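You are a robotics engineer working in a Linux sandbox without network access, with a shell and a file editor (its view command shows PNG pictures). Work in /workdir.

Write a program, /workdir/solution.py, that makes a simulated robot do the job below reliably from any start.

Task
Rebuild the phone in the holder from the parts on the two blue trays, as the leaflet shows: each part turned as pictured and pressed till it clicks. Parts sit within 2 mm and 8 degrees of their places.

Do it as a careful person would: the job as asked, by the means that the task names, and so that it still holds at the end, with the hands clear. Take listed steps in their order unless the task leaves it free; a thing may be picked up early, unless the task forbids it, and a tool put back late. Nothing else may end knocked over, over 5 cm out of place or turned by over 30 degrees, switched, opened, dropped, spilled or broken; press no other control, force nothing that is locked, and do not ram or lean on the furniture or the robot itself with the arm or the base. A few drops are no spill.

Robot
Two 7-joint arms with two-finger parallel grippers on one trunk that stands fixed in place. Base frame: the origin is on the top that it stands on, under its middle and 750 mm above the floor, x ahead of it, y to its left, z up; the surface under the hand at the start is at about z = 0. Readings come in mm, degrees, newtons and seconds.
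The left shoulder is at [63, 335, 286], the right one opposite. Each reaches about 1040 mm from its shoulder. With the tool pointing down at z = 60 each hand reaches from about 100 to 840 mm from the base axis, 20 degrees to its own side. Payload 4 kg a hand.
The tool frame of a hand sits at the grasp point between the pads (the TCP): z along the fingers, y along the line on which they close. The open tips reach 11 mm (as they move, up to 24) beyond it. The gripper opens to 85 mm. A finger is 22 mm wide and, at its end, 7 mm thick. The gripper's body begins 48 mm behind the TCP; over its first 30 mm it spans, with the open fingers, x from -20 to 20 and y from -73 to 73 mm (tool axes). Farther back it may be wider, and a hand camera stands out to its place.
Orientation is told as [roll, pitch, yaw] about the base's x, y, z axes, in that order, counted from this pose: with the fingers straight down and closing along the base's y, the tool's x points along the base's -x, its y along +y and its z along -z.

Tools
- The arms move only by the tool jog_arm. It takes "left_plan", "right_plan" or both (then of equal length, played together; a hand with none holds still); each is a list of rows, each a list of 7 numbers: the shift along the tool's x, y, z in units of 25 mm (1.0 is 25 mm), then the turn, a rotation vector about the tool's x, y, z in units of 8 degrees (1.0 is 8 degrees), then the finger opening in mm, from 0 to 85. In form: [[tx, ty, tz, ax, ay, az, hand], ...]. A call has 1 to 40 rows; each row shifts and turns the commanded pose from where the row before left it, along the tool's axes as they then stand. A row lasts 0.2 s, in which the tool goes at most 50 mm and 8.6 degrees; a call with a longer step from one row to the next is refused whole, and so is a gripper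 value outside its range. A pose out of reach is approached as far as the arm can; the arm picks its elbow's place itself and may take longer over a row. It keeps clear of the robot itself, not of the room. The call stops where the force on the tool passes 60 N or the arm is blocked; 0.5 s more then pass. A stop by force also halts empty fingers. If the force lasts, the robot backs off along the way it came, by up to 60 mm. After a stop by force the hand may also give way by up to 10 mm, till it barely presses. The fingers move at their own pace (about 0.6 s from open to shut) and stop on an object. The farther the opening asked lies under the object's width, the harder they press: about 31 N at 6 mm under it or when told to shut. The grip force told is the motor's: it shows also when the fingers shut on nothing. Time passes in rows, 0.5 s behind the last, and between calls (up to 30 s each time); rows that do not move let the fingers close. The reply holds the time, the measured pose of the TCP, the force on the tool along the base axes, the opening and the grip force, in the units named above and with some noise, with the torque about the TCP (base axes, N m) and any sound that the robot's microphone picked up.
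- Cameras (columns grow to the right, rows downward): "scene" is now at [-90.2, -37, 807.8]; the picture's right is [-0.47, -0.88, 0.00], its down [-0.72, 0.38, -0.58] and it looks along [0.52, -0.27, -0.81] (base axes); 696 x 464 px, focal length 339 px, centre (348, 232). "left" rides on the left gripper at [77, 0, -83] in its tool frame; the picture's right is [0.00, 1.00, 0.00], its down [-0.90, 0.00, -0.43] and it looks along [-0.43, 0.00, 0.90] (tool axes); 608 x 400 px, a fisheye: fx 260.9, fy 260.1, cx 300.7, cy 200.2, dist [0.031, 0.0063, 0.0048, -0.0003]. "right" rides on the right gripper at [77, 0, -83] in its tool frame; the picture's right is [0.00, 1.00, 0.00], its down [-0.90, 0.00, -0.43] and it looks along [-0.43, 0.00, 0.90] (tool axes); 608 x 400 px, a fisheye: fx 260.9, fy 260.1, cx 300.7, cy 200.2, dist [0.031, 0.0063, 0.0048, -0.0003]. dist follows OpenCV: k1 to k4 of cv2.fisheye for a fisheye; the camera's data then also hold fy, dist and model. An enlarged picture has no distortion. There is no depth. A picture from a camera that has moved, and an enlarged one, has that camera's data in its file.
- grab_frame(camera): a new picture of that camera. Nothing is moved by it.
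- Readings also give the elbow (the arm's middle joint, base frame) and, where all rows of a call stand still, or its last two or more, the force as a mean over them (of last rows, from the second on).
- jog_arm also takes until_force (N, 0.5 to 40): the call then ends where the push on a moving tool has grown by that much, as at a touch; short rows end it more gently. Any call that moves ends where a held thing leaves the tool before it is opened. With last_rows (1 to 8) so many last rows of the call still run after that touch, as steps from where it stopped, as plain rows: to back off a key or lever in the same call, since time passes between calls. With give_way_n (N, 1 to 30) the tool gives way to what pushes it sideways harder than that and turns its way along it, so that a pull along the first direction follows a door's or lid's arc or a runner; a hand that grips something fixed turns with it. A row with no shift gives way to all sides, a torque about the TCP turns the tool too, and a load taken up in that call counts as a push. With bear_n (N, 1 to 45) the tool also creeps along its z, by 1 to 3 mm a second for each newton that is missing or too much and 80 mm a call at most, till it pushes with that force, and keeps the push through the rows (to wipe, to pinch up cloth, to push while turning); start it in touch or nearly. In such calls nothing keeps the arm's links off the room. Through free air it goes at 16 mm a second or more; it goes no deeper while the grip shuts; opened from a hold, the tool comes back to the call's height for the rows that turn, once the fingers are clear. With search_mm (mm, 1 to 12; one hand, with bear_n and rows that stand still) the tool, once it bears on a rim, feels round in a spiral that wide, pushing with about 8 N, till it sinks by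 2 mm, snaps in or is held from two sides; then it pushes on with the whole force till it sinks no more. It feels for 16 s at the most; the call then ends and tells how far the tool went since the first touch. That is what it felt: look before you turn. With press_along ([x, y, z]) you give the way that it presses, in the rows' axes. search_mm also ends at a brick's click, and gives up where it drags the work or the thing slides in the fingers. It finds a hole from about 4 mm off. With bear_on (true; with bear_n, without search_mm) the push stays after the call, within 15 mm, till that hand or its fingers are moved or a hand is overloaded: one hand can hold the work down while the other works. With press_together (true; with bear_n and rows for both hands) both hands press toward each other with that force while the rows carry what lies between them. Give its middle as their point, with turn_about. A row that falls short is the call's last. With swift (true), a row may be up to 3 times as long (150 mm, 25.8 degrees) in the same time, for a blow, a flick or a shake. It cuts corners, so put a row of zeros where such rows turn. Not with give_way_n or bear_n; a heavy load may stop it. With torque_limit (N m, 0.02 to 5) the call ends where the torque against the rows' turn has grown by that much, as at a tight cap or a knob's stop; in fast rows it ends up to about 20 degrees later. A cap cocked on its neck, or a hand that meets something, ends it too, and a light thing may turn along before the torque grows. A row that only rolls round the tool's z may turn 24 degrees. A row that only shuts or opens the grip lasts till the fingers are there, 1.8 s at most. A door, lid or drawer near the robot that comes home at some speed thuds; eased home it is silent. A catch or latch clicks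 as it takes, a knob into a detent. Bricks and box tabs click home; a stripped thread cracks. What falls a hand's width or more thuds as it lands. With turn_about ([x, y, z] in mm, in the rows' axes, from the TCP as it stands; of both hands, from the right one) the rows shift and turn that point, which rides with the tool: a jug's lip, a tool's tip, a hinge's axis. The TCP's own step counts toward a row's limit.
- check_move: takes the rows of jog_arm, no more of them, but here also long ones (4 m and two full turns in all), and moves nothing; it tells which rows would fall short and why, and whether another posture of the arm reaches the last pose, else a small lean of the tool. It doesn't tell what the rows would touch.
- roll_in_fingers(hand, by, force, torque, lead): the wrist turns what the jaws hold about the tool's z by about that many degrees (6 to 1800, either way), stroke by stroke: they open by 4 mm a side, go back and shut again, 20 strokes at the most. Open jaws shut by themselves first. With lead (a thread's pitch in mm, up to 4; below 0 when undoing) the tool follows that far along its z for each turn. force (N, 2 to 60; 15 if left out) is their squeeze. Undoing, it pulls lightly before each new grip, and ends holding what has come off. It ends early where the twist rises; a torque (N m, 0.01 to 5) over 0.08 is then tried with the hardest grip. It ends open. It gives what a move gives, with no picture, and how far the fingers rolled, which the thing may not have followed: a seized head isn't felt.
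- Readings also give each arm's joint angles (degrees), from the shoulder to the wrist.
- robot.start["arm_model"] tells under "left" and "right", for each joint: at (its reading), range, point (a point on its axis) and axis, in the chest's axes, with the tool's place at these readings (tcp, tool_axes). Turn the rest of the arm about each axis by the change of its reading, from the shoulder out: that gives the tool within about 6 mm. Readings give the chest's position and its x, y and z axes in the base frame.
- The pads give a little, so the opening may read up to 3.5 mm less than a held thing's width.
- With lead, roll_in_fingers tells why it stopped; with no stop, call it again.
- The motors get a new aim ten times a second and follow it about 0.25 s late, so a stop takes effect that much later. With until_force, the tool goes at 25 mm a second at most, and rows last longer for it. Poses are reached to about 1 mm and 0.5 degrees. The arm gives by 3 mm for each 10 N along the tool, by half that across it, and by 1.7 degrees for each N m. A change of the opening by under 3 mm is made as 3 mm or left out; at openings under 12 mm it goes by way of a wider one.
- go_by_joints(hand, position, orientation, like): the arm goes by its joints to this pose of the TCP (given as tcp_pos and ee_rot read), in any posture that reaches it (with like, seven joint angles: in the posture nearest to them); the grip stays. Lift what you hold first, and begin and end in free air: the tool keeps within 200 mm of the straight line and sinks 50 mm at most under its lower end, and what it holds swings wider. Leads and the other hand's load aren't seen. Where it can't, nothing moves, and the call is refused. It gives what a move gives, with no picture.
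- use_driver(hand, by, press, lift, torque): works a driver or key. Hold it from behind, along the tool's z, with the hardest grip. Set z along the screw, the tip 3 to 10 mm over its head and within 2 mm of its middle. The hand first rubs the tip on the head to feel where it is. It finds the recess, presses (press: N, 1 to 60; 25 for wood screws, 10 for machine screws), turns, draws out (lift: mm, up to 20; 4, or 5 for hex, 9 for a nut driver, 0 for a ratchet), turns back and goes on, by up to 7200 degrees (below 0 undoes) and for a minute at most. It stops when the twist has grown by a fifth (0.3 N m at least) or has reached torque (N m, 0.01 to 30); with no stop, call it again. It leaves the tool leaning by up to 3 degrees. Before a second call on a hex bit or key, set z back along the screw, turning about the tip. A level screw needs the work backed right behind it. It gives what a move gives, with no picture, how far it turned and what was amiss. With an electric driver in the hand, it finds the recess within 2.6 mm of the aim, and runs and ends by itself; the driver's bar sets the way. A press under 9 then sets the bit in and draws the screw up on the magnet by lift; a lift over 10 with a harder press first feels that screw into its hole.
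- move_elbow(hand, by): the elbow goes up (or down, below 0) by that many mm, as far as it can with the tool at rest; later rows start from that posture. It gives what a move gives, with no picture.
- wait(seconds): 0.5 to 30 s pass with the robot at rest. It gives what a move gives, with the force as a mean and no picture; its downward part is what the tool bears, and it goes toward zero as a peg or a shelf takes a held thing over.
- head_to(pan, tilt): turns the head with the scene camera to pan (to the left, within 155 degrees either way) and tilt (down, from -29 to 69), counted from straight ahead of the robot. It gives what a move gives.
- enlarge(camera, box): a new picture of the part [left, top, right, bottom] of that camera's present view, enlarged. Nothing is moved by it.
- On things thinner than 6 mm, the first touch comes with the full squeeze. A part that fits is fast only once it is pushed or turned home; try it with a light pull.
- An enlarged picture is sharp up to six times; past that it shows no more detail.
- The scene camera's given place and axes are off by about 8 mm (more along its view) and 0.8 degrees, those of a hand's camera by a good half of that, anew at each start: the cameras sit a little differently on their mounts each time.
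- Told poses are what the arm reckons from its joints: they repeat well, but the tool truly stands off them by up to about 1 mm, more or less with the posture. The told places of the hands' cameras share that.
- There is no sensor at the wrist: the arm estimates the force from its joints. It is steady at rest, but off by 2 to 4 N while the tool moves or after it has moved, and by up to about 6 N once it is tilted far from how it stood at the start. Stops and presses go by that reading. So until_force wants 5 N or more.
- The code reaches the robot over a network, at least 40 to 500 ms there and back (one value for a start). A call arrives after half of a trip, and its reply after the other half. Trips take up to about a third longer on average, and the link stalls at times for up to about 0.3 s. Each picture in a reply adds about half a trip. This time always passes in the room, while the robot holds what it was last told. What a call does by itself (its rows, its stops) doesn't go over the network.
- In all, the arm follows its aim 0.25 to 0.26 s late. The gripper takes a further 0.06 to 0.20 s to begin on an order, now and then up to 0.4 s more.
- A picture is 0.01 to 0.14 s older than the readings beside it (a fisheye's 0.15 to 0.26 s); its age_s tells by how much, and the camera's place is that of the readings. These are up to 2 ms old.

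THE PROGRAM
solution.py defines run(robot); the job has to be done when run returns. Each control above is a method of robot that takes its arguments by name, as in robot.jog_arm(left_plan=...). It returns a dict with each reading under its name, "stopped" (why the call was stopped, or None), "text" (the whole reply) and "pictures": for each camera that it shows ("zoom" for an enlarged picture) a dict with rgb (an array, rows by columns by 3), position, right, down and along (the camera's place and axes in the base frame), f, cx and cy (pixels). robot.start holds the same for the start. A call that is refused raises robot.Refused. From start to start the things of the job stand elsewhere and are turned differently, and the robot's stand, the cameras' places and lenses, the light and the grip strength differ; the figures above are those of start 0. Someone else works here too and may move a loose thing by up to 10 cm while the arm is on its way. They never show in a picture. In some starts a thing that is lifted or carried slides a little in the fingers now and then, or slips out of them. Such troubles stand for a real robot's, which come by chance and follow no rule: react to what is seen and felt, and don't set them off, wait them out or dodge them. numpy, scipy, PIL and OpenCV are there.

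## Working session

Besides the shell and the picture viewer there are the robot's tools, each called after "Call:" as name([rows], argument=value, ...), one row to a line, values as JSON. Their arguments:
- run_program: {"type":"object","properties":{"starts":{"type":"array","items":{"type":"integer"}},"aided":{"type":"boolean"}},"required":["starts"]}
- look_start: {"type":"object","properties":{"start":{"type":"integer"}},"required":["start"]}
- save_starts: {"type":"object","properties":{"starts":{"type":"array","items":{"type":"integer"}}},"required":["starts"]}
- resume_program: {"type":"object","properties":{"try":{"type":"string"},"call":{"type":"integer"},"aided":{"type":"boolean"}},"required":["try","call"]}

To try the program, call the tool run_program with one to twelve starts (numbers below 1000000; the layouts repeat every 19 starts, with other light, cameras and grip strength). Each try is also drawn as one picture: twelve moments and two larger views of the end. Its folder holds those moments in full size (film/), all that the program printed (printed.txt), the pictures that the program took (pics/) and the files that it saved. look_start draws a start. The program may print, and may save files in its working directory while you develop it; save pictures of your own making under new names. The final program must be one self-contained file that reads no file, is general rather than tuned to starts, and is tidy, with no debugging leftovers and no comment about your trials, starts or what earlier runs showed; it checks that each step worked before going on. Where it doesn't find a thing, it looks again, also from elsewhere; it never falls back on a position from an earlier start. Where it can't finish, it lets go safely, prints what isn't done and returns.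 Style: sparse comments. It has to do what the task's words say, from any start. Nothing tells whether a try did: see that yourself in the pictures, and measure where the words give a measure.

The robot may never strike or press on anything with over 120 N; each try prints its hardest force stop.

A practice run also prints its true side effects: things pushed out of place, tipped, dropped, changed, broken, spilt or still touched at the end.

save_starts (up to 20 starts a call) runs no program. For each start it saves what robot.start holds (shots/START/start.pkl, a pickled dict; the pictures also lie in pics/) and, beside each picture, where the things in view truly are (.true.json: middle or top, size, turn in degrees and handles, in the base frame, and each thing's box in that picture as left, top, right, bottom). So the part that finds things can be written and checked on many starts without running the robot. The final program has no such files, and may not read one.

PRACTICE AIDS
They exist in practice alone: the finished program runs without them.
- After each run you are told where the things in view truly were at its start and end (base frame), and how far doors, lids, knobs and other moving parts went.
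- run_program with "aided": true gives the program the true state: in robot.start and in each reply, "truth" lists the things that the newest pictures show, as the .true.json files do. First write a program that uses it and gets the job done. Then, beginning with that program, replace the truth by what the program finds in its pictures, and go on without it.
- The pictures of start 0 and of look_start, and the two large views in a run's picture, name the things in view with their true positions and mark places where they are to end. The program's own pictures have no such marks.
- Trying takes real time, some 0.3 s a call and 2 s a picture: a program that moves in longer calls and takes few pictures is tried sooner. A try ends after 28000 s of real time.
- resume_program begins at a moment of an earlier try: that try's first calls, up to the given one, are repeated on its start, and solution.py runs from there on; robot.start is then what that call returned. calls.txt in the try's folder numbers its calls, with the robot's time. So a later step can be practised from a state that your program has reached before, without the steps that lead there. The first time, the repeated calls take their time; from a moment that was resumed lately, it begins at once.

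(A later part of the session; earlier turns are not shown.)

```bash
cd /workdir && cat src/d_arm.py
```

```text
# Moving

DOWN = np.diag([-1.0, 1.0, -1.0])
PAD = 11.0
ROOM = 118.0
WRIST = (0, 0, -300)
MAST = np.linspace([-20, 0, 0], [-50, 0, 800], 16)
SPARE = np.array([[8, 8, 8, 18, 8, 8, 8], [-8, -8, -8, -1.2, -8, -8, -8]])
LANDING = np.diag(np.repeat([0.3, 0.15], 3) ** 2)


class Trouble(Exception):
    """A step went wrong and may be tried again."""


class Lost(Exception):
    """The job can't go on."""


def tip_length(opening):
    """The fingertips swing on an arc, so their reach beyond the TCP changes with the opening."""
    return np.sqrt(57.5 ** 2 - (opening / 2 - 5.5) ** 2) - 33.1


def tool_at(tips, opening):
    return tips @ pose((0, 0, -tip_length(opening)))


def backed(tool, height):
    """The tool moved up by that much, but not across its fingers."""
    up = np.array([0, 0, 1]) - tool[2, 1] * tool[:3, 1]
    return pose(up / up[2] * height) @ tool


class Chain:
    """An arm's kinematics, from the robot's own model."""

    def __init__(self, start, side):
        model = start["arm_model"][side]
        chest = pose(start["chest position"], square_up(np.array(start["chest axes"]).T))
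        self.at = np.array(model["at"])
        self.limits = np.array(model["range"]).T + SPARE
        self.points = apply(chest, model["point"])
        self.axes = np.array(model["axis"]) @ chest[:3, :3].T
        self.axes /= np.linalg.norm(self.axes, axis=1, keepdims=True)
        self.tool = chest @ pose(model["tcp"], square_up(np.array(model["tool_axes"]).T))
        self.shoulder = self.points[1]

    def forward(self, joints):
        carried, points, axes = np.eye(4), [], []
        for point, axis, change in zip(self.points, self.axes, joints - self.at):
            points.append(apply(carried, point))
            axes.append(carried[:3, :3] @ axis)
            spin = turn(axis * change)
            carried = carried @ pose(point - spin @ point, spin)
        return carried @ self.tool, np.array(points), np.array(axes)

    def follow(self, joints, target, free=np.ones(7), rounds=3):
        """The nearest joint angles for the target, or None."""
        for _ in range(rounds + 1):
            tool, points, axes = self.forward(joints)
            spin = cv2.Rodrigues(target[:3, :3] @ tool[:3, :3].T)[0].ravel()
            miss = np.r_[(target[:3, 3] - tool[:3, 3]) / 300, spin]
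            if np.abs(miss).max() < 2e-3:
                return joints
            jacobian = np.c_[np.cross(axes, tool[:3, 3] - points) / 300, axes].T * free
            step = np.degrees(jacobian.T @ np.linalg.solve(jacobian @ jacobian.T + 1e-5 * np.eye(6), miss))
            joints = joints + step * min(1, 30 / np.abs(step).max())
        return None

    def posture(self, target):
        """Joint angles with the elbow straight up, or None."""
        joints = np.array([0.0, 35, 0, 100, 0, 45, 0])
        wrist, elbow = apply(target, WRIST) - self.shoulder, self.forward(joints)[1][3] - self.shoulder
        joints[0] = wrapped(bearing(wrist) - bearing(elbow)) * self.axes[0, 2]
        joints[6] = difference(self.forward(joints)[0], target)[5]
        joints = self.follow(joints, target, np.array([1, 1, 0, 1, 1, 1, 1]), 20)
        return None if joints is None else wrapped(joints)

    def allows(self, joints):
        return joints is not None and (joints > self.limits[0]).all() and (joints < self.limits[1]).all()

    def skeleton(self, joints):
        tool, points, _ = self.forward(joints)
        corners = [points[1] * [1, 1, 0], points[1], points[3], points[5], apply(tool, [0, 0, -60])]
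        return np.vstack([np.linspace(a, b, 8) for a, b in zip(corners, corners[1:])] + [apply(tool, [55, 0, -90])])

    def staging(self, place):
        """A pose well above this one, where the arm is free to turn."""
        wrist = (apply(place, WRIST) - self.shoulder)[:2]
        radius = np.linalg.norm(wrist)
        return pose((*wrist * (np.clip(radius, 250, 640) / radius - 1), max(0, 170 - place[2, 3]))) @ place

    def between(self, a, b, step=45, swing=8):
        """Poses along the way from a to b, bent round the shoulder."""
        ends = [p[:3, 3] - self.shoulder for p in (a, b)]
        first, last = (np.array([np.hypot(*end[:2]), bearing(end), end[2]]) for end in ends)
        spin = difference(a, b)[3:]
        length = np.linalg.norm((last - first) * [1, np.radians(max(first[0], last[0])), 1])
        count = max(1, int(np.ceil(max(length / step, np.linalg.norm(spin) / swing))))
        poses = []
        for t in np.arange(1, count + 1) / count:
            radius, angle, height = first + t * (last - first)
            poses.append(pose(self.shoulder + turn([0, 0, angle]) @ [radius, 0, height], a[:3, :3] @ turn(t * spin)))
        return poses


class Arm:
    def __init__(self, robot, side):
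        self.robot, self.side = robot, side
        self.outward = 1 if side == "left" else -1
        self.chain = Chain(robot.start, side)
        self.reply = robot.start
        self.opening = 85.0
        self.lookout = self.rest = self.tcp
        self.start_afresh()
        self.neighbour, self.front = None, np.inf
        self.levels = []
        self.clicked = False
        self.whole = View(robot.grab_frame(camera=side)["pictures"][side])
        self.mount = inverse(self.tcp) @ self.whole.camera

    def reading(self, name):
        return np.array(self.reply[f"{self.side}_{name}"], float)

    @property
    def tcp(self):
        axes = Rotation.from_euler("xyz", self.reading("ee_rot"), degrees=True).as_matrix()
        return pose(self.reading("tcp_pos"), axes @ DOWN)

    @property
    def tips(self):
        return self.tcp @ pose((0, 0, tip_length(self.width)))

    @property
    def width(self):
        return float(self.reading("gripper_width"))

    @property
    def gripping(self):
        return self.opening > 0 and self.reading("gripper_force") > 5

    def reaches(self, targets, joints=None):
        """Whether the arm gets through the targets, clear of the other arm and with its elbow over the work."""
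        here, joints = (self.aim, self.reading("joint angles")) if joints is None else (targets[0], joints)
        lane = max(self.outward * self.chain.shoulder[1], self.outward * self.rest[1, 3]) + 15
        for target in targets:
            if np.linalg.norm(difference(here, target)[3:]) > 135:
                return False
            for step in self.chain.between(here, target, 70, 15):
                joints = self.chain.follow(joints, step)
                if not self.chain.allows(joints):
                    return False
                skeleton = self.chain.skeleton(joints)
                x, y, z = skeleton.T
                if ((self.outward * y[:20]).max() > lane or cdist(skeleton, self.neighbour).min() < ROOM
                        or ((x - 0.4 * z > self.front) & (z < 330)).any()):
                    return False
            here = target
        return True

    def start_afresh(self):
        """Rows count from the robot's commanded pose, which isn't told: sent is its estimate, spread the doubt."""
        self.aim = self.sent = self.tcp
        self.spread = LANDING

    def play(self, poses, **options):
        """Runs through the poses, one a row, and tells why it stopped, if it did."""
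        for first in range(0, len(poses), 40):
            path = [self.sent] + poses[first:first + 40]
            rows = [[*map(float, difference(a, b) / np.repeat([25, 8], 3)), float(self.opening)]
                    for a, b in zip(path, path[1:])]
            self.reply = self.robot.jog_arm(**{f"{self.side}_plan": rows}, **options)
            back = inverse(path[-1]) @ self.sent
            carry = np.kron(np.eye(2), back[:3, :3])
            carry[:3, 3:] = np.radians(np.cross(back[:3, 3], back[:3, :3].T).T)
            self.spread = carry @ self.spread @ carry.T + LANDING / 30
            self.aim = self.sent = path[-1]
            self.clicked |= any(word in self.reply["text"] for word in ("snap", "click"))
            if self.reply["stopped"]:
                return self.reply["stopped"]
        return None

    def go(self, *targets, step=45, swing=8):
        poses = [self.aim]
        for target in targets:
            poses += self.chain.between(poses[-1], target, step, swing)
        stopped = self.play(poses[1:] + poses[-1:])
        miss = difference(self.sent, self.tcp)
        if stopped or np.linalg.norm(miss[:3]) > 6:
            self.start_afresh()
            raise Trouble(f"the {self.side} arm didn't arrive ({stopped or 'it fell short'})")
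        gain = self.spread @ np.linalg.inv(self.spread + LANDING)
        self.sent = nudged(self.sent, gain @ np.clip(miss, -1.5, 1.5))
        self.spread = self.spread - gain @ self.spread

    def settle(self, target, leeway, tries=12):
        """Each move ends a little off, so hop back until the readings are within leeway, in the tool's axes."""
        self.go(target)
        for attempt in range(tries):
            if (np.abs(difference(target, self.tcp)[:3]) <= np.array(leeway) * (1 + attempt / tries)).all():
                return
            self.go(raised(target, 2.5), target)

    def swing_to(self, target):
        turned = Rotation.from_matrix(target[:3, :3] @ DOWN).as_euler("xyz", degrees=True)
        try:
            self.reply = self.robot.go_by_joints(hand=self.side, position=target[:3, 3].tolist(),
                                                 orientation=turned.tolist(), like=self.chain.posture(target).tolist())
        except self.robot.Refused as refusal:
            raise Trouble(f"the {self.side} arm finds no way ({refusal})") from None
        self.start_afresh()
        if self.reply["stopped"]:
            raise Trouble(f"the {self.side} arm didn't arrive ({self.reply['stopped']})")

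    def rise(self, *targets, step=45):
        """Gets up into free air, where it doesn't matter if it falls a little short."""
        with suppress(Trouble):
            self.go(*targets, step=step)

    def travel(self, targets):
        """Goes to the first target, changing posture on the way if the later ones need that."""
        high = [self.chain.staging(targets[0])] if self.aim[2, 3] > 150 else []
        if self.reaches(high + targets):
            return self.go(*high, targets[0])
        self.rise(self.chain.staging(self.aim))
        self.swing_to(self.chain.staging(targets[0]))
        self.go(targets[0])

    def retire(self, place):
        if np.linalg.norm(self.aim[:3, 3] - place[:3, 3]) > 10:
            if self.aim[2, 3] < 150:
                self.rise(at_height(self.aim, max(self.aim[2, 3], 70)), self.chain.staging(self.aim))
            if self.reaches([place]):
                return self.go(place)
            self.swing_to(place)

    def grip(self, opening):
        self.opening = float(np.clip(opening, 0, 85))
        self.play([self.sent] * 2)

    def lower(self, depth, force, briskly=0.0):
        """Goes down until the push has grown by force; tells whether it did."""
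        top = self.aim
        drops = np.r_[np.arange(briskly, 0, -4)[::-1], np.arange(max(briskly, 0) + 1, depth + 1)]
        stopped = self.play([backed(top, -drop) for drop in drops], until_force=force)
        if stopped:
            self.aim = self.sent = backed(top, self.tcp[2, 3] - top[2, 3])
        return bool(stopped)

    def look(self, point, reach):
        """An enlarged picture of all within reach of point."""
        whole, camera = self.whole, self.tcp @ self.mount
        middle = whole.project(point, camera)
        half = np.clip(whole.focal[0] * np.arctan(reach / np.linalg.norm(point - camera[:3, 3])), 50, 195)
        middle = np.clip(middle, half, whole.size - half)
        box = np.rint(np.r_[middle - half, middle + half]).astype(int).tolist()
        screen = Shape(fingers(self.width), 30), self.tips @ pose(axes=DOWN), 0.8
        return View(self.robot.enlarge(camera=self.side, box=box)["pictures"]["zoom"], camera, [screen])

    def calibrate(self):
        """Finds how the camera sits on its mount from where it sees the open fingers."""
        self.grip(85)
        pads, frame = Shape(PADS, 0.5), pose((0, 0, tip_length(85)), np.roll(np.eye(3), 1, axis=0))
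        view = self.look((self.tcp @ frame)[:3, 3], 68)
        view.camera, view.screens = inverse(frame) @ self.mount, ()
        guesses = [candidates([view], pads, np.array([0, 0, z]), 25, [np.eye(3)], cell=0.5)[0]
                   for z in np.arange(-15, 15, 0.75)]
        guesses.sort(key=lambda guess: -guess[0])
        seen = max((fit([view], pads, place, [5, 5, 5, 0.4, 0.4, 0.4], 1) for _, place in guesses[:4]), key=share)
        if seen.share > 0.72:
            self.mount = frame @ inverse(seen.place) @ view.camera
        return seen.share > 0.72
```

```bash
cd /workdir && sed -n 1,330p src/e_job.py
```

```text
# The job

CARRY = 31.0
NEAR = 40.0
SURE = 0.62
BLUNT = 2.1
LEANS = (0, *(way * lean for lean in (2, 4, 6, 9, 12, 15, 18, 21, 25, 32) for way in (1, -1)))
SLANTS = (0, *(way * lean for lean in (10, 20, 28, 38) for way in (1, -1)), 50, 60)
STEEPEST = (-42, 68)


def underside(half, gap=0.0):
    """The hand's lowest points, counted from the middle of its tips, as the fingers shut by gap to half."""
    edge = [(x, 0) for x in np.linspace(BLUNT - PAD, PAD - BLUNT, 7)] + [(-PAD, -1.3), (PAD, -1.3)]
    tips = [(x, y, z) for x, z in edge for y in np.linspace(half + 1, half + gap + 7.2, 4)]
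    rest = [*product((-PAD, PAD), (half + 1, half + gap + 7.2), (-8, -16, -24, -34)),
            *product((-6.5, 0, 6.5), (half + 13, half + gap + 19), [-6]), *product((-15, 15), [half + 27], [-34]),
            *product((-20, 20), (0, half + 32), [-65]), *product((-38, 38), (0, 15), [-100]), (100, 25, -80)]
    points = np.array([*tips, *rest])
    return np.vstack([points, points * [1, -1, 1]])


@dataclass
class Grasp:
    part: Part
    axis: int
    shift: float
    flip: int
    lean: float
    roll: float = 0.0
    direct: bool = True     # whether the part goes straight to its seat

    def __post_init__(self):
        """A leaning hand grips with the low corners of its pads."""
        part, across = self.part, np.eye(3)[1 - self.axis]
        self.width = part.size[self.axis]
        self.gap = 3.5 if self.direct else 2.5
        self.opening = self.width + 2 * self.gap
        self.axes = turn([0, 0, 90 - 90 * self.axis + self.flip]) @ DOWN @ turn([0, self.lean, 0])
        depth = max(4.5, part.rim * (part.swing == 90)) + self.width / 2 * abs(np.sin(np.radians(self.roll)))
        if self.direct:
            depth = part.rim - part.bite
        self.tips = (pose(self.shift * across + [0, 0, part.rim], turn(self.roll * across))
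                     @ pose((0, 0, -depth), self.axes) @ pose((np.clip(self.lean / 20, -1, 1) * (PAD - 3), 0, 0)))
        self.kind = part.swing, self.axis, round(self.shift / 10), round(self.lean / 14)

    def righting(self):
        """The lean that brings a fallen part nearest to upright, and by how much that turns it."""
        onward = self.flip == 0 if self.part.swing == 90 else self.lean < 12
        lean = np.clip(self.lean + (1 if onward else -1) * self.part.swing, *STEEPEST)
        return lean, abs(lean - self.lean)

    def on(self, place, opening=None):
        return tool_at(place @ self.tips, self.width if opening is None else opening)

    def over(self, place):
        """From here the camera sees the place past the fingers."""
        return self.on(at_height(place, max(place[2, 3], FOOT) + 43))

    def pressing(self, place, height=0.0):
        """The shut fingers' lowest edge on the part's button."""
        edge = np.clip(self.lean / 3, -1, 1) * (PAD - 2)
        return tool_at(levelled(place) @ pose((*self.part.button, height), self.axes) @ pose((edge, 0, 0)), 0)

    def underside(self, place):
        return apply(place @ self.tips, underside(self.width / 2, self.gap))

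    def overlap(self, place, lift):
        """How far the part's sides get in between the flat of the pads, if the hand stays that much too high."""
        part = self.part
        edges = np.full((2, 41, 3), part.rim)
        edges[..., self.axis] = [[-self.width / 2], [self.width / 2]]
        edges[..., 1 - self.axis] = np.linspace(-1, 1, 41) * max(part.size[1 - self.axis] / 2 - part.corner, 0)
        x, _, z = apply(inverse(backed(place @ self.tips, lift)) @ place, edges).T
        return np.minimum(-z - BLUNT, PAD - np.abs(x)).max(0).min()


class Bench:
    """What is known of where things are."""

    def __init__(self):
        self.todo, self.done = parts_in_order(), []
        self.trays = [Tray(width, [part for part in self.todo if part.home[0] == index])
                      for index, width in enumerate((190, 250))]
        self.phone = None
        self.holder = Shape([PLATE, *TABS, *CLAMPS], 1.5, ["silver"] * 3 + ["black"] * 2)
        self.frame, self.relief = Shape(FRAME), Shape(RELIEF, 30)

    def tick_off(self):
        self.done.append(self.todo.pop(0))
        seated = [s for part in self.done for s in part.slabs_at(*part.seat)]
        self.frame, self.relief = Shape(FRAME + seated), Shape(RELIEF + seated, 30)

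    def seat(self, part):
        return self.phone @ pose(part.seat)

    def tray(self, part):
        return self.trays[part.home[0]]

    def at_home(self, part):
        return self.tray(part).holds(part)

    def at_seat(self, part):
        off = difference(self.seat(part), turned_like(part.place, self.seat(part), part.period))
        return (np.linalg.norm(off[:2]) < 4 and off[2] < 6 and tilt_of(part.place) < 15 and not part.swing
                and abs(np.radians(off[5])) * part.shape.radius < 2.5)

    def ground(self, points, part, margin):
        """The height of what lies under each point, leaving out the part."""
        things = [(self.relief, levelled(self.phone, 0)), *[(tray.shape, tray.place) for tray in self.trays],
                  *[(other.shape, other.place) for other in self.todo if other is not part]]
        heights = np.zeros(len(points))
        for shape, place in things:
            local = apply(inverse(levelled(place)), points)
            if np.linalg.norm(local[:, :2], axis=1).min() < shape.radius + 5:
                heights = np.maximum(heights, place[2, 3] + shape.height(local, margin))
        return heights

    def room(self, points, part, margin):
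        """How far the points can sink."""
        return (points[:, 2] - self.ground(points, part, margin)).min()

    def overlap(self, grasp, place, margin):
        return grasp.overlap(place, max(0, -self.room(grasp.underside(place), grasp.part, margin)))

    def gap(self, part, place):
        """How far the part would float over what is under it."""
        return min((self.room(apply(place, part.sole), part, margin) for margin in (-1.5, 0, 1.5)), key=abs)

    def rest(self, part, place):
        """The pose as it stands on what is under it."""
        if tilt_of(place) < 2 + np.degrees(0.5 / part.shape.radius):
            place = levelled(place)
        if np.linalg.norm((self.tray(part).home(part) - place)[:3, 3]) < 4:
            return at_height(place, FOOT)
        gap = self.gap(part, place)
        return raised(place, -gap) if abs(gap) < 2.5 else place

    def is_other(self, part, place):
        """Whether a part that is known to be there has been taken for this one."""
        others = [(other, self.seat(other)) for other in self.done]
        others += [(other, other.place) for other in self.todo if other is not part]
        return any((np.abs(difference(at, place)[:2]) < other.size / 2).all() and place[2, 3] < at[2, 3] + other.top - 2
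                   and other.size.min() > 0.6 * part.size.min() for other, at in others)

    def clearings(self, part):
        """Open, flat spots at both ends of the holder, each with what speaks against it."""
        spots = apply(levelled(self.phone, 0), [(x, y, 0) for x in range(-90, 91, 15) for y in (-135, -120, 120, 135)])
        ring = np.array([turn([0, 0, angle])[0] * (part.whole.radius + 20) * k
                         for angle in range(0, 360, 30) for k in (0, 0.4, 0.7, 1)])
        heights = self.ground((spots[:, None] + ring).reshape(-1, 3), part, 3).reshape(len(spots), -1)
        spots[:, 2] = heights[:, 0]
        costs = 300 * (np.abs(heights - spots[:, 2:]) > 1).mean(1) + np.linalg.norm(spots - part.place[:3, 3], axis=1) / 20
        return sorted(zip(costs, spots), key=rank)[:14]

    def ways_out(self, part):
        """Slides to where the part lies flat and the fingers have room, the shortest first."""
        grips = [(0, 0)] if part.swing == 90 else part.grips
        grasps = [Grasp(part, *grip, flip, -38 if part.swing else 28, direct=False) for grip in grips for flip in (0, 180)]
        sole = apply(part.place, part.sole)
        limit = np.maximum(sole[:, 2] + 1.2, self.ground(sole, part, 0.5))
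        found = []
        for angle in range(0, 360, 15):
            for shift in np.outer(range(4, 130, 4), turn([0, 0, angle])[0]):
                goal = pose(shift) @ levelled(part.place)
                if (self.ground(sole + shift, part, -0.7) > limit).any() or abs(goal[0, 3] - self.phone[0, 3]) > 135:
                    break
                under = self.ground(apply(goal, part.sole), part, 2)
                goal = at_height(goal, under.max())
                if np.ptp(under) < 1 and any(self.overlap(grasp, goal, 4) > 0.4 for grasp in grasps):
                    found.append(shift)
                    break
        return sorted(found, key=np.linalg.norm)


class Job:
    def __init__(self, robot, bench):
        self.robot, self.bench = robot, bench
        self.arms = [Arm(robot, "left"), Arm(robot, "right")]
        self.arm = self.grasp = None

    # Getting ready

    def prepare(self):
        holder = self.spot_holder()
        self.spread(holder)
        for arm in self.arms:
            for shift in (0, 40, 80):
                arm.go(pose((shift, 0, 0)) @ arm.lookout)
                if arm.calibrate():
                    break
            else:
                raise Trouble(f"the {arm.side} camera doesn't see its fingers")
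        self.find_phone(holder)
        self.find_trays()

    def spot_holder(self):
        shape, view = self.bench.holder, View(self.robot.start["pictures"]["scene"])
        for pan in (0, -35, 35, None):
            score, place = candidates([view], shape, np.array([300.0, 0, 0]), 550, turns(range(0, 180, 5)))[0]
            if score > 0.5 or pan is None:
                return place
            self.robot.head_to(pan=pan, tilt=60)
            view = View(self.robot.grab_frame(camera="scene")["pictures"]["scene"])

    def spread(self, holder):
        """Puts the hands to rest on both sides of the work, where their cameras overlook it."""
        for arm, other, aside in zip(self.arms, self.arms[::-1], (500, -330)):
            arm.lookout = pose((325, holder[1, 3] + aside, 330), turn([0, 0, 180]) @ DOWN)
            arm.rest, arm.front = pose((170, 0, 70)) @ arm.lookout, holder[0, 3] + 95
            other.neighbour = np.vstack([arm.chain.skeleton(arm.chain.posture(arm.rest)), MAST])
            arm.swing_to(arm.lookout)

    def find_phone(self, holder):
        for arm in self.arms[::-1]:
            view = arm.look(holder[:3, 3] + [0, 0, FLOOR], 120)
            _, place = candidates([view], self.bench.holder, holder[:3, 3], 45, turns(range(0, 180, 3)))[0]
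            seen = max((fit([view], self.bench.frame, place @ pose(yaw=flip), [5, 5, 2, 0.3, 0.3, 3], 3, 3)
                        for flip in (0, 180)), key=share)
            if seen.share > 0.5:
                self.bench.phone = levelled(seen.place)
                return
        raise Trouble("the phone's frame isn't in the holder")

    def find_trays(self):
        """Overlooks both sides of the holder; gives the pictures with their middles."""
        phone, overviews = self.bench.phone, []
        for arm in self.arms:
            arm.retire(arm.lookout)
        for arm in self.arms:
            middle = levelled(phone, 0)[:3, 3] + [-20, 200 * arm.outward, 0]
            overviews.append((arm.look(middle, 230), middle))
        for tray in self.bench.trays:
            shape = Shape(tray.laden(), 1.5)
            yaws = yaw_of(phone if tray.place is None else tray.place) + np.arange(-44, 45, 2)
            _, place, view = max(((*candidates([view], shape, middle, 150, turns(yaws))[0], view)
                                  for view, middle in overviews), key=rank)
            seen = fit([view], shape, place, [5, 5, 1, 0.3, 0.3, 3], 3, 2)
            if seen.share > 0.5:
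                tray.move(seen.place)
            elif tray.place is None:
                raise Trouble("a blue tray isn't to be seen")
        return overviews

    # Finding a part

    def watch_phone(self, views, part, place):
        """Finds the phone as this posture of the arm has it: along the line of sight by eye, in height by touch."""
        bench, screens = self.bench, [(part.shape, place, 1.0)]
        level = np.mean(self.arm.levels or bench.phone[2, 3])
        seen = fit(views, bench.frame, levelled(bench.phone, level), [3, 3, 0.01, 0.01, 0.01, 1], 3.5, 0.5, screens)
        seen = fit(views, bench.frame, seen.place, [3, 3, 3, 0.4, 0.4, 1], screens=screens)
        if seen.share < 0.35 or seen.count < 500 * len(views):
            return False
        seat = on_level(seen.place @ pose(part.seat), views[0].camera[:3, 3], level + part.seat[2])
        bench.phone = levelled(seat) @ inverse(pose(part.seat))
        return True

    def locate(self, part):
        """Looks at the part's pedestal or seat, if it should be there; tells whether it is."""
        bench, seated = self.bench, self.bench.at_seat(part)
        if not (self.plan_press(part) if seated else bench.at_home(part) and self.plan_fetch(part)):
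            return False
        view = self.arm.look(apply(part.place, [0, 0, part.top]), max(55, part.shape.radius + 25))
        _, place = candidates([view], part.shape, part.place[:3, 3], 9, turns(np.arange(0, part.period or 1, 5)))[0]
        seen = fit([view], part.shape, place, part.doubt(5, 5, 1.5, 0.5, 0.5, 5), 2.5, 4)
        seen.place = turned_like(seen.place, part.place, part.period)
        if seated:
            self.watch_phone([view], part, part.place)
            screens = [(bench.frame, bench.phone, -0.1)]
            seen = max((fit([view], part.shape, guess, part.doubt(2, 2, 1, 4, 4, 3), 1, 0, screens)
                        for guess in (seen.place, raised(bench.seat(part), PROUD))), key=share)
        if seen.share < 0.5:
            return False
        level = bench.seat(part)[2, 3] + 1.2 * PROUD if seated else FOOT
        part.place = levelled(on_level(seen.place, view.camera[:3, 3], level))
        return bench.at_seat(part) if seated else bench.at_home(part)

    def survey(self, part, spot, crosswise):
        """Two views of the spot, in which the edges of all that is known count little."""
        bench, options = self.bench, []
        for arm, yaw, lean in product(self.arms, range(0, 360, 30), (0, 12, -12, 24, -24)):
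            axes = turn([0, 0, yaw]) @ DOWN @ turn([0, lean, 0])
            way = [tool_at(pose(spot, axes) @ pose((-25, aside, -60)), 85) for aside in (-40, 40)]
            options.append((self.effort(arm, way[0]) + 4 * crosswise * abs(way[0][:3, 1] @ arm.aim[:3, 1]), arm, way))
        for _, arm, way in sorted(options, key=rank):
            if self.engage(arm, way, 85):
                break
        else:
            return []
        views = [arm.look(spot, NEAR + part.shape.radius)]
        arm.go(way[1])
        views.append(arm.look(spot, NEAR + part.shape.radius))
        for tray in bench.trays:
            seen = fit(views, Shape(tray.laden(), 1.5), tray.place, [2, 2, 1, 0.2, 0.2, 0.5], 3.5)
            if seen.share > 0.5 and seen.count > 100:
                tray.move(seen.place)
        self.watch_phone(views, part, part.place)
        known = [(bench.relief.slabs, bench.phone), (bench.frame.slabs[1:2], bench.phone),
                 *((tray.laden(), tray.place) for tray in bench.trays)]
        for view, (slabs, place) in product(views, known):
            view.discount(Shape(slabs, wired=True), place)
        return views

    def inspect(self, part, spot, crosswise):
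        """What may be the part round the spot: merit, aspect and pose of each find."""
        bench, spot = self.bench, np.r_[spot[:2], 12]
        views, finds = self.survey(part, spot, crosswise), []
        for part.aspect in part.aspects if views else ():
            for merit, place in recognise(views, part.aspect, spot, NEAR):
                merit -= 0.03 * max(0, abs(bench.gap(part, place)) - (2.5 if part.swing else 5))
                merit -= 0.004 * part.size.min() * bool(part.swing)
                merit -= 0.06 * sum(aspect is part.aspect and np.linalg.norm(at - place[:3, 3]) < 3
                                    for aspect, at in part.taken_for)
                if tilt_of(place) < (45 if part.swing else 55) and not bench.is_other(part, place):
                    finds.append((merit, part.aspect, place))
            if any(merit > SURE for merit, _, _ in finds):
                break
        part.aspect = part.aspects[0]
        return finds

    def spots(self, part, last):
        """Where to look for a part that has gone astray, the likeliest places first."""
        bench = self.bench
        yield last
        overviews = self.find_trays()
        yield bench.tray(part).home(part)[:3, 3]
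        hints = [found for view, middle in overviews for found in candidates(
            [view], part.shape, middle + [0, 0, TRAY], 210, turns(np.arange(0, part.period or 1, 6)), 8)]
        hints.sort(key=lambda hint: np.linalg.norm(hint[1][:3, 3] - last) / 1500 - hint[0])
```

```bash
cd /workdir && sed -n 330,670p src/e_job.py
```

```text
        hints.sort(key=lambda hint: np.linalg.norm(hint[1][:3, 3] - last) / 1500 - hint[0])
        hints = [place[:3, 3] for _, place in hints if not bench.is_other(part, place)]
        yield from hints[:2]
        yield from (last + 55 * turn([0, 0, angle])[0] for angle in range(0, 360, 60))
        yield from hints[2:5]
        yield from (last + 115 * turn([0, 0, angle])[0] for angle in range(0, 360, 30))

    def search(self, part):
        """Looks at spot after spot, and again where something may be it. The longer it takes, the less will do."""
        bench, last, finds = self.bench, part.place[:3, 3], []
        part.aspect, part.place = part.aspects[0], raised(part.place, 500)
        try:
            for count, spot in enumerate(self.spots(part, last)):
                new = self.inspect(part, spot, False)
                merit, _, place = max(new, key=rank, default=(0, None, None))
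                if 0.3 < merit < 0.5 or merit < 0.3 and not count:
                    new += self.inspect(part, place[:3, 3] if merit > 0.3 else spot, True)
                finds += new
                merit, aspect, place = max(finds, key=rank, default=(0, None, None))
                if merit > max(0.3, 0.44 - 0.02 * count):
                    break
            else:
                raise Lost(f"the {part.name} isn't to be found")
        finally:
            part.place = raised(part.place, -500)
        part.aspect = aspect
        part.taken_for.append((aspect, place[:3, 3]))
        part.place = turned_like(bench.rest(part, place), bench.tray(part).home(part), part.period)
        if bench.at_seat(part):
            part.place = turned_like(part.place, bench.phone, part.period)

    # Choosing a hand and a grasp

    def effort(self, arm, tool):
        return tilt_of(tool) + 4 * (arm is not self.arm) + abs(wrapped(yaw_of(tool) - yaw_of(arm.aim))) / 90

    def engage(self, arm, way, opening):
        """Brings the hand to the first pose of the way, if the arm can go all of it."""
        start = arm.chain.staging(way[0])
        posture = arm.chain.posture(start)
        if not arm.chain.allows(posture) or not arm.reaches([start] + way, posture):
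            return False
        for other in self.arms:
            if other is not arm:
                other.retire(other.rest)
        self.arm = arm
        if np.linalg.norm(np.delete(difference(arm.aim, way[0]), 2)) > 25 and arm.aim[2, 3] < way[0][2, 3]:
            arm.go(at_height(arm.aim, way[0][2, 3]))
        arm.opening = min(85.0, opening)
        arm.travel(way)
        return True

    def nominal(self, part, place):
        """The grasps that have room in the phone, each with what speaks against it."""
        return [(4 * rank + abs(lean) / 2, Grasp(part, *grip, flip, lean), place)
                for (rank, grip), flip, lean in product(enumerate(part.grips), (0, 180), LEANS)]

    def makeshift(self, part):
        """The same for a part that lies badly. The fingers follow its slope from side to side, or close more level."""
        options = []
        for twist, (axis, shift) in product(range(0, 360, part.period or 30), part.spare_grips()):
            place = part.place @ pose(yaw=twist)
            slope = (1 - 2 * axis) * np.degrees(np.arctan2(place[2, axis], place[2, 2]))
            rolls = {0} if abs(slope) < 3 else {0, np.clip(slope / 2, -8, 8), np.clip(slope, -15, 15)}
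            for flip, lean, roll in product((0, 180), SLANTS, rolls):
                grasp = Grasp(part, axis, shift, flip, lean, roll, direct=False)
                if part.swing:
                    lacking = min(part.swing, 110) - grasp.righting()[1]
                    cost, fine = lacking / 2, lacking < (20 if part.swing == 180 else 35) and tilt_of(grasp.on(place)) < 66
                else:
                    cost, fine = abs(yaw_of(inverse(place) @ self.goal(grasp))) / 30, tilt_of(grasp.on(place)) < 40
                if fine and lean < (61 if part.swing else 40):
                    options.append((cost + abs(shift) / 2 + abs(lean) / 6 + abs(roll) / 2, grasp, place))
        return options

    def goal(self, grasp):
        """The seat; or the pedestal, to take the part anew from there."""
        return self.bench.seat(grasp.part) if grasp.direct else self.bench.tray(grasp.part).home(grasp.part)

    def easiest(self, options):
        options = [(cost + self.effort(arm, grasp.on(place)), arm, grasp, place)
                   for cost, grasp, place in options for arm in self.arms]
        return [option[1:] for option in sorted(options, key=rank)]

    def plan_fetch(self, part):
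        """Brings a hand over the part that can take it and set it down; tells whether there is one."""
        return (self.bench.at_home(part) and self.fetch_by(self.nominal(part, part.place))
                or self.fetch_by(self.makeshift(part)))

    def fetch_by(self, options):
        sound = []
        for cost, grasp, place in options:
            for margin, risk in ((2, 0), (0.7, 15)):
                overlap = self.bench.overlap(grasp, place, margin)
                if overlap > 0.4:
                    risk += 12 * grasp.part.failures[grasp.kind] + 20 * max(0, (0.8 if grasp.direct else 1.8) - overlap)
                    sound.append((cost + risk, grasp, place))
                    break
        for arm, grasp, place in self.easiest(sound):
            goal = self.goal(grasp)
            start, end = (grasp.on(at_height(at, CARRY)) for at in (place, goal))
            way = [grasp.over(place), grasp.on(raised(place, -3)), start]
            if not grasp.part.swing:
                way += [*arm.chain.between(start, end, 500, 90), grasp.on(goal), grasp.over(goal)]
            if self.engage(arm, way, grasp.opening):
                self.grasp, grasp.part.place = grasp, place
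                return True
        return False

    def plan_press(self, part):
        for arm, grasp, seat in self.easiest(self.nominal(part, self.bench.seat(part))):
            if self.engage(arm, [grasp.over(seat), grasp.pressing(seat)], grasp.opening):
                self.grasp = grasp
                return True
        raise Trouble(f"neither arm reaches the {part.name}'s place")

    # Handling a part

    def take(self, part):
        """Feels for the ground beside the part and grips it; gives its pose in the tool's frame."""
        bench, grasp, arm = self.bench, self.grasp, self.arm
        part.failures[grasp.kind] += 1
        astride, lowest = grasp.on(part.place, arm.opening), grasp.underside(part.place)
        room = bench.room(lowest, part, 0)
        clear = apply(part.place, part.sole + [0, 0, part.top])[:, 2].max() - lowest[:, 2].min() + 4
        arm.go(backed(astride, clear + 10), backed(astride, clear))
        arm.lower(clear + max(room, 0) + 7, 6, clear + room - 4)
        stand = arm.tcp[2, 3] - astride[2, 3]
        error = stand + room if abs(stand + room) < 2.5 else 0
        lift, place = max(0.0, stand - error - 0.4), raised(part.place, error)
        if grasp.overlap(place, lift) < 0.3:
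            raise Trouble(f"the fingers don't get down beside the {part.name}")
        if error and bench.at_home(part):
            arm.levels.append(error)
        arm.go(backed(grasp.on(place, arm.opening), lift + 3))
        view = arm.look(apply(place, [0, 0, part.top]), part.shape.radius + 12)
        seen = fit([view], part.shape, place, part.doubt(3, 3, 0.2, 0.5, 0.5, 3), 2.5, 3)
        sight = view.camera[:3, 3] - place[:3, 3]
        if seen.share > 0.4 and sight[2] > 0.3 * np.linalg.norm(sight):
            place = nudged(place, difference(place, on_level(seen.place, view.camera[:3, 3], place[2, 3])) * [1, 1, 1, 0, 0, 1])
        elif grasp.direct:
            raise Trouble(f"the {part.name} isn't between the fingers")
        part.place = raised(place, -error)
        if bench.at_home(part):
            tray = bench.tray(part)
            tray.move(pose((place - tray.home(part))[:3, 3]) @ tray.place)
        arm.settle(backed(grasp.on(place), lift), (1.0, 0.4, 0.3))
        arm.grip(grasp.width - 4)
        if abs(arm.width - grasp.width) > 2 + abs(grasp.roll) / 8 or not arm.gripping:
            raise Trouble(f"the fingers missed the {part.name}")
        part.taken_for.clear()
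        held = inverse(arm.tcp) @ place
        held[1, 3] = 0
        return held

    def lay(self, part, held):
        """Carries the part low over the table and lets go of it at its goal."""
        grasp, arm = self.grasp, self.arm

        def tool_for(height):
            goal = raised(self.goal(grasp), height)
            axes = goal[:3, :3] @ turn([0, 0, -yaw_of(pose(axes=grasp.axes) @ held)]) @ grasp.axes
            return pose(goal[:3, 3] - axes @ held[:3, 3], axes)

        gripped = held
        rise = CARRY - min(apply(part.place, part.sole)[:, 2].min(), CARRY - 6)
        try:
            arm.go(raised(arm.aim, rise), step=10)
            arm.go(tool_for(CARRY + 1 - self.goal(grasp)[2, 3]), step=15)
            for _ in range(2 * grasp.direct):
                view = arm.look(apply(arm.tcp @ held, [0, 0, part.top]), max(50, part.shape.radius + 22))
                seen = fit([view], part.shape, arm.tcp @ gripped, part.doubt(0.4, 0.4, 1.2, 3, 3, 2), 3, 4)
                if seen.share < 0.3:
                    raise Trouble(f"the {part.name} isn't seen in the fingers")
                held = inverse(arm.tcp) @ seen.place
                if not self.watch_phone([view], part, seen.place):
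                    raise Trouble("the phone isn't seen where it was")
                arm.go(tool_for(7.5))
            if not grasp.direct:
                arm.go(tool_for(10))
            for leeway in (0.55, 0.7, np.inf):
                if not arm.lower(16, 6):
                    raise Trouble(f"the {part.name} meets nothing at its place")
                miss = (arm.tcp @ held - self.goal(grasp))[:2, 3]
                if np.abs(miss).max() < leeway:
                    break
                arm.go(pose((*-miss / 2, 2.5)) @ arm.aim)
        finally:
            part.place = levelled(arm.tcp @ held)
        arm.grip(grasp.width + 4)
        arm.go(raised(arm.aim, 15), step=5)
        part.place = raised(self.goal(grasp), PROUD if grasp.direct else 0)

    def right(self, part, held):
        """Turns a fallen part toward upright, as far as the hand can lean, and lets it topple on open ground."""
        grasp, arm = self.grasp, self.arm
        hand = underside(grasp.width / 2, grasp.gap) + [0, 0, tip_length(grasp.width)]
        load = apply(held, np.vstack([part.sole, part.sole + [0, 0, part.top]]))
        height = CARRY + 5 + np.linalg.norm(load, axis=1).max()
        options = []
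        for (cost, spot), yaw in product(self.bench.clearings(part), range(0, 360, 20)):
            axes = turn([0, 0, yaw]) @ DOWN @ turn([0, grasp.righting()[0], 0])
            tool = pose(spot - axes @ held[:3, 3], axes)
            tool = raised(tool, spot[2] - apply(tool, np.vstack([hand, load]))[:, 2].min())
            if self.bench.room(apply(tool, hand), part, 6) > -1:
                options.append((cost + np.linalg.norm(difference(arm.aim, tool)[3:]) / 30, tool))
        try:
            arm.go(at_height(arm.aim, height), step=10)
            for _, tool in sorted(options, key=rank):
                if self.engage(arm, [at_height(tool, max(height, tool[2, 3] + 25)), raised(tool, -3)], arm.opening):
                    break
            else:
                raise Trouble(f"the arm finds no room to turn the {part.name} over")
            arm.go(raised(tool, 8), step=10)
            arm.lower(12, 6)
        finally:
            part.place = levelled(arm.tcp @ held)
        arm.grip(grasp.width + 6)
        arm.go(raised(arm.aim, 45), step=10)

    def free(self, part):
        """Pushes a part that can't be gripped to where it can, or draws it there if there is no room behind it."""
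        bench, hand = self.bench, underside(0)
        middle, face = (apply(part.place, points + np.array([0, 0, part.rim])) for points in (0, part.sole))
        options = []
        for shift, yaw, lean in product(bench.ways_out(part), (0, 90, 180, 270), (0, 10, -10)):
            way = shift / np.linalg.norm(shift)
            axes = turn([0, 0, bearing(way) + yaw]) @ DOWN @ turn([0, lean, 0])
            back = (middle - face) @ way
            behind = pose(middle - way * (back.max() + 3 + (7.2 if yaw % 180 else PAD)), axes)
            behind = raised(behind, -bench.room(apply(behind, hand), part, 1.5))
            above = pose(middle, axes)
            above = raised(above, face[:, 2].max() - apply(above, hand)[:, 2].min())
            ways = [("draw", 25, above, shift)] if bench.room(apply(pose(middle, axes), hand), part, 1) > 0.5 else []
            if apply(behind, hand)[:, 2].min() < face[back > back.max() - 2, 2].mean() - 1.4:
                ways.append(("push", 0, behind, shift + 4 * way))
            for (manner, cost, tips, run), arm in product(ways, self.arms):
                kind = manner, round(bearing(way) / 60)
                here = tool_at(raised(tips, 5), 0)
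                cost += 30 * part.failures[kind] + np.linalg.norm(shift) / 3 + self.effort(arm, here)
                options.append((cost, arm, kind, shift, [at_height(here, 85), here, pose(run) @ here]))
        for _, arm, kind, shift, way in sorted(options, key=rank):
            if self.engage(arm, way, 0):
                part.failures[kind] += 1
                arm.go(way[1], step=10)
                arm.lower(22, 6)
                self.slide(way[2], **({"bear_n": 8} if kind[0] == "draw" else {"until_force": 15}))
                part.place = pose(0.7 * shift) @ part.place
                return arm.go(at_height(arm.aim, 70))
        raise Lost(f"the {part.name} lies where the fingers can't get at it")

    def slide(self, there, **options):
        """Moves the hand to over there, at the height that it has."""
        arm = self.arm
        step = max(1.5, np.linalg.norm((there - arm.aim)[:2, 3]) / 20)
        if arm.play(arm.chain.between(arm.aim, at_height(there, arm.aim[2, 3]), step, 2), **options) or "bear_n" in options:
            arm.start_afresh()

    def press(self, part):
        """Presses with the shut fingers, harder each time, till it clicks."""
        arm = self.arm
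        here, there = (self.grasp.pressing(place, part.top + 4) for place in (part.place, self.bench.seat(part)))
        arm.grip(0)
        arm.go(raised(here, 10), here)
        if np.abs(difference(here, there) / [1, 1, np.inf, 3, 3, 3]).max() > 0.7:
            arm.lower(14, 5)
            arm.play([raised(arm.aim, -1.4)] * 2)
            self.slide(there, until_force=20)
        for force in (15, 24, 36):
            arm.lower(10 + force / 2, force)
            if arm.clicked:
                break
        arm.go(raised(arm.aim, 18))

    def install(self, part):
        presses = 0
        for _ in range(30):
            try:
                ready = self.locate(part)
                if not ready:
                    self.search(part)
                if self.bench.at_seat(part) and presses < 2:
                    if not ready:
                        self.plan_press(part)
                    presses += 1
                    self.press(part)
                    if any(arm.clicked for arm in self.arms):
                        return
                elif ready and not presses or self.plan_fetch(part):
                    presses = 0
                    for arm in self.arms:
                        arm.clicked = False
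                    (self.right if part.swing else self.lay)(part, self.take(part))
                    part.failures[self.grasp.kind] -= 1
                elif self.bench.at_seat(part):
                    presses = 0
                else:
                    self.free(part)
            except Trouble as trouble:
                print(f"{part.name}: {trouble}; trying again")
                self.let_go()
        raise Lost(f"the {part.name} didn't click into its place")

    def let_go(self):
        """Sets down what the hand may hold, and rises."""
        arm = self.arm
        if arm is not None and arm.aim[2, 3] < 150:
            if arm.gripping:
                arm.lower(arm.tips[2, 3] + 3, 6)
            if arm.opening > 0:
                arm.grip(arm.width + 5)
            arm.rise(at_height(arm.aim, max(arm.aim[2, 3], 80)), step=10)

    def work(self):
        self.prepare()
        while self.bench.todo:
            for arm in self.arms:
                arm.clicked = False
            self.install(self.bench.todo[0])
            self.bench.tick_off()


def run(robot):
    bench = Bench()
    job = Job(robot, bench)
    try:
        job.work()
    except (Trouble, Lost, robot.Refused) as trouble:
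        print(f"Stopped: {trouble}. Not fitted: {', '.join(part.name for part in bench.todo)}.")
        job.let_go()
    else:
        print("The phone is rebuilt.")
    for arm in job.arms:
        with suppress(Trouble):
            arm.retire(arm.rest)
```

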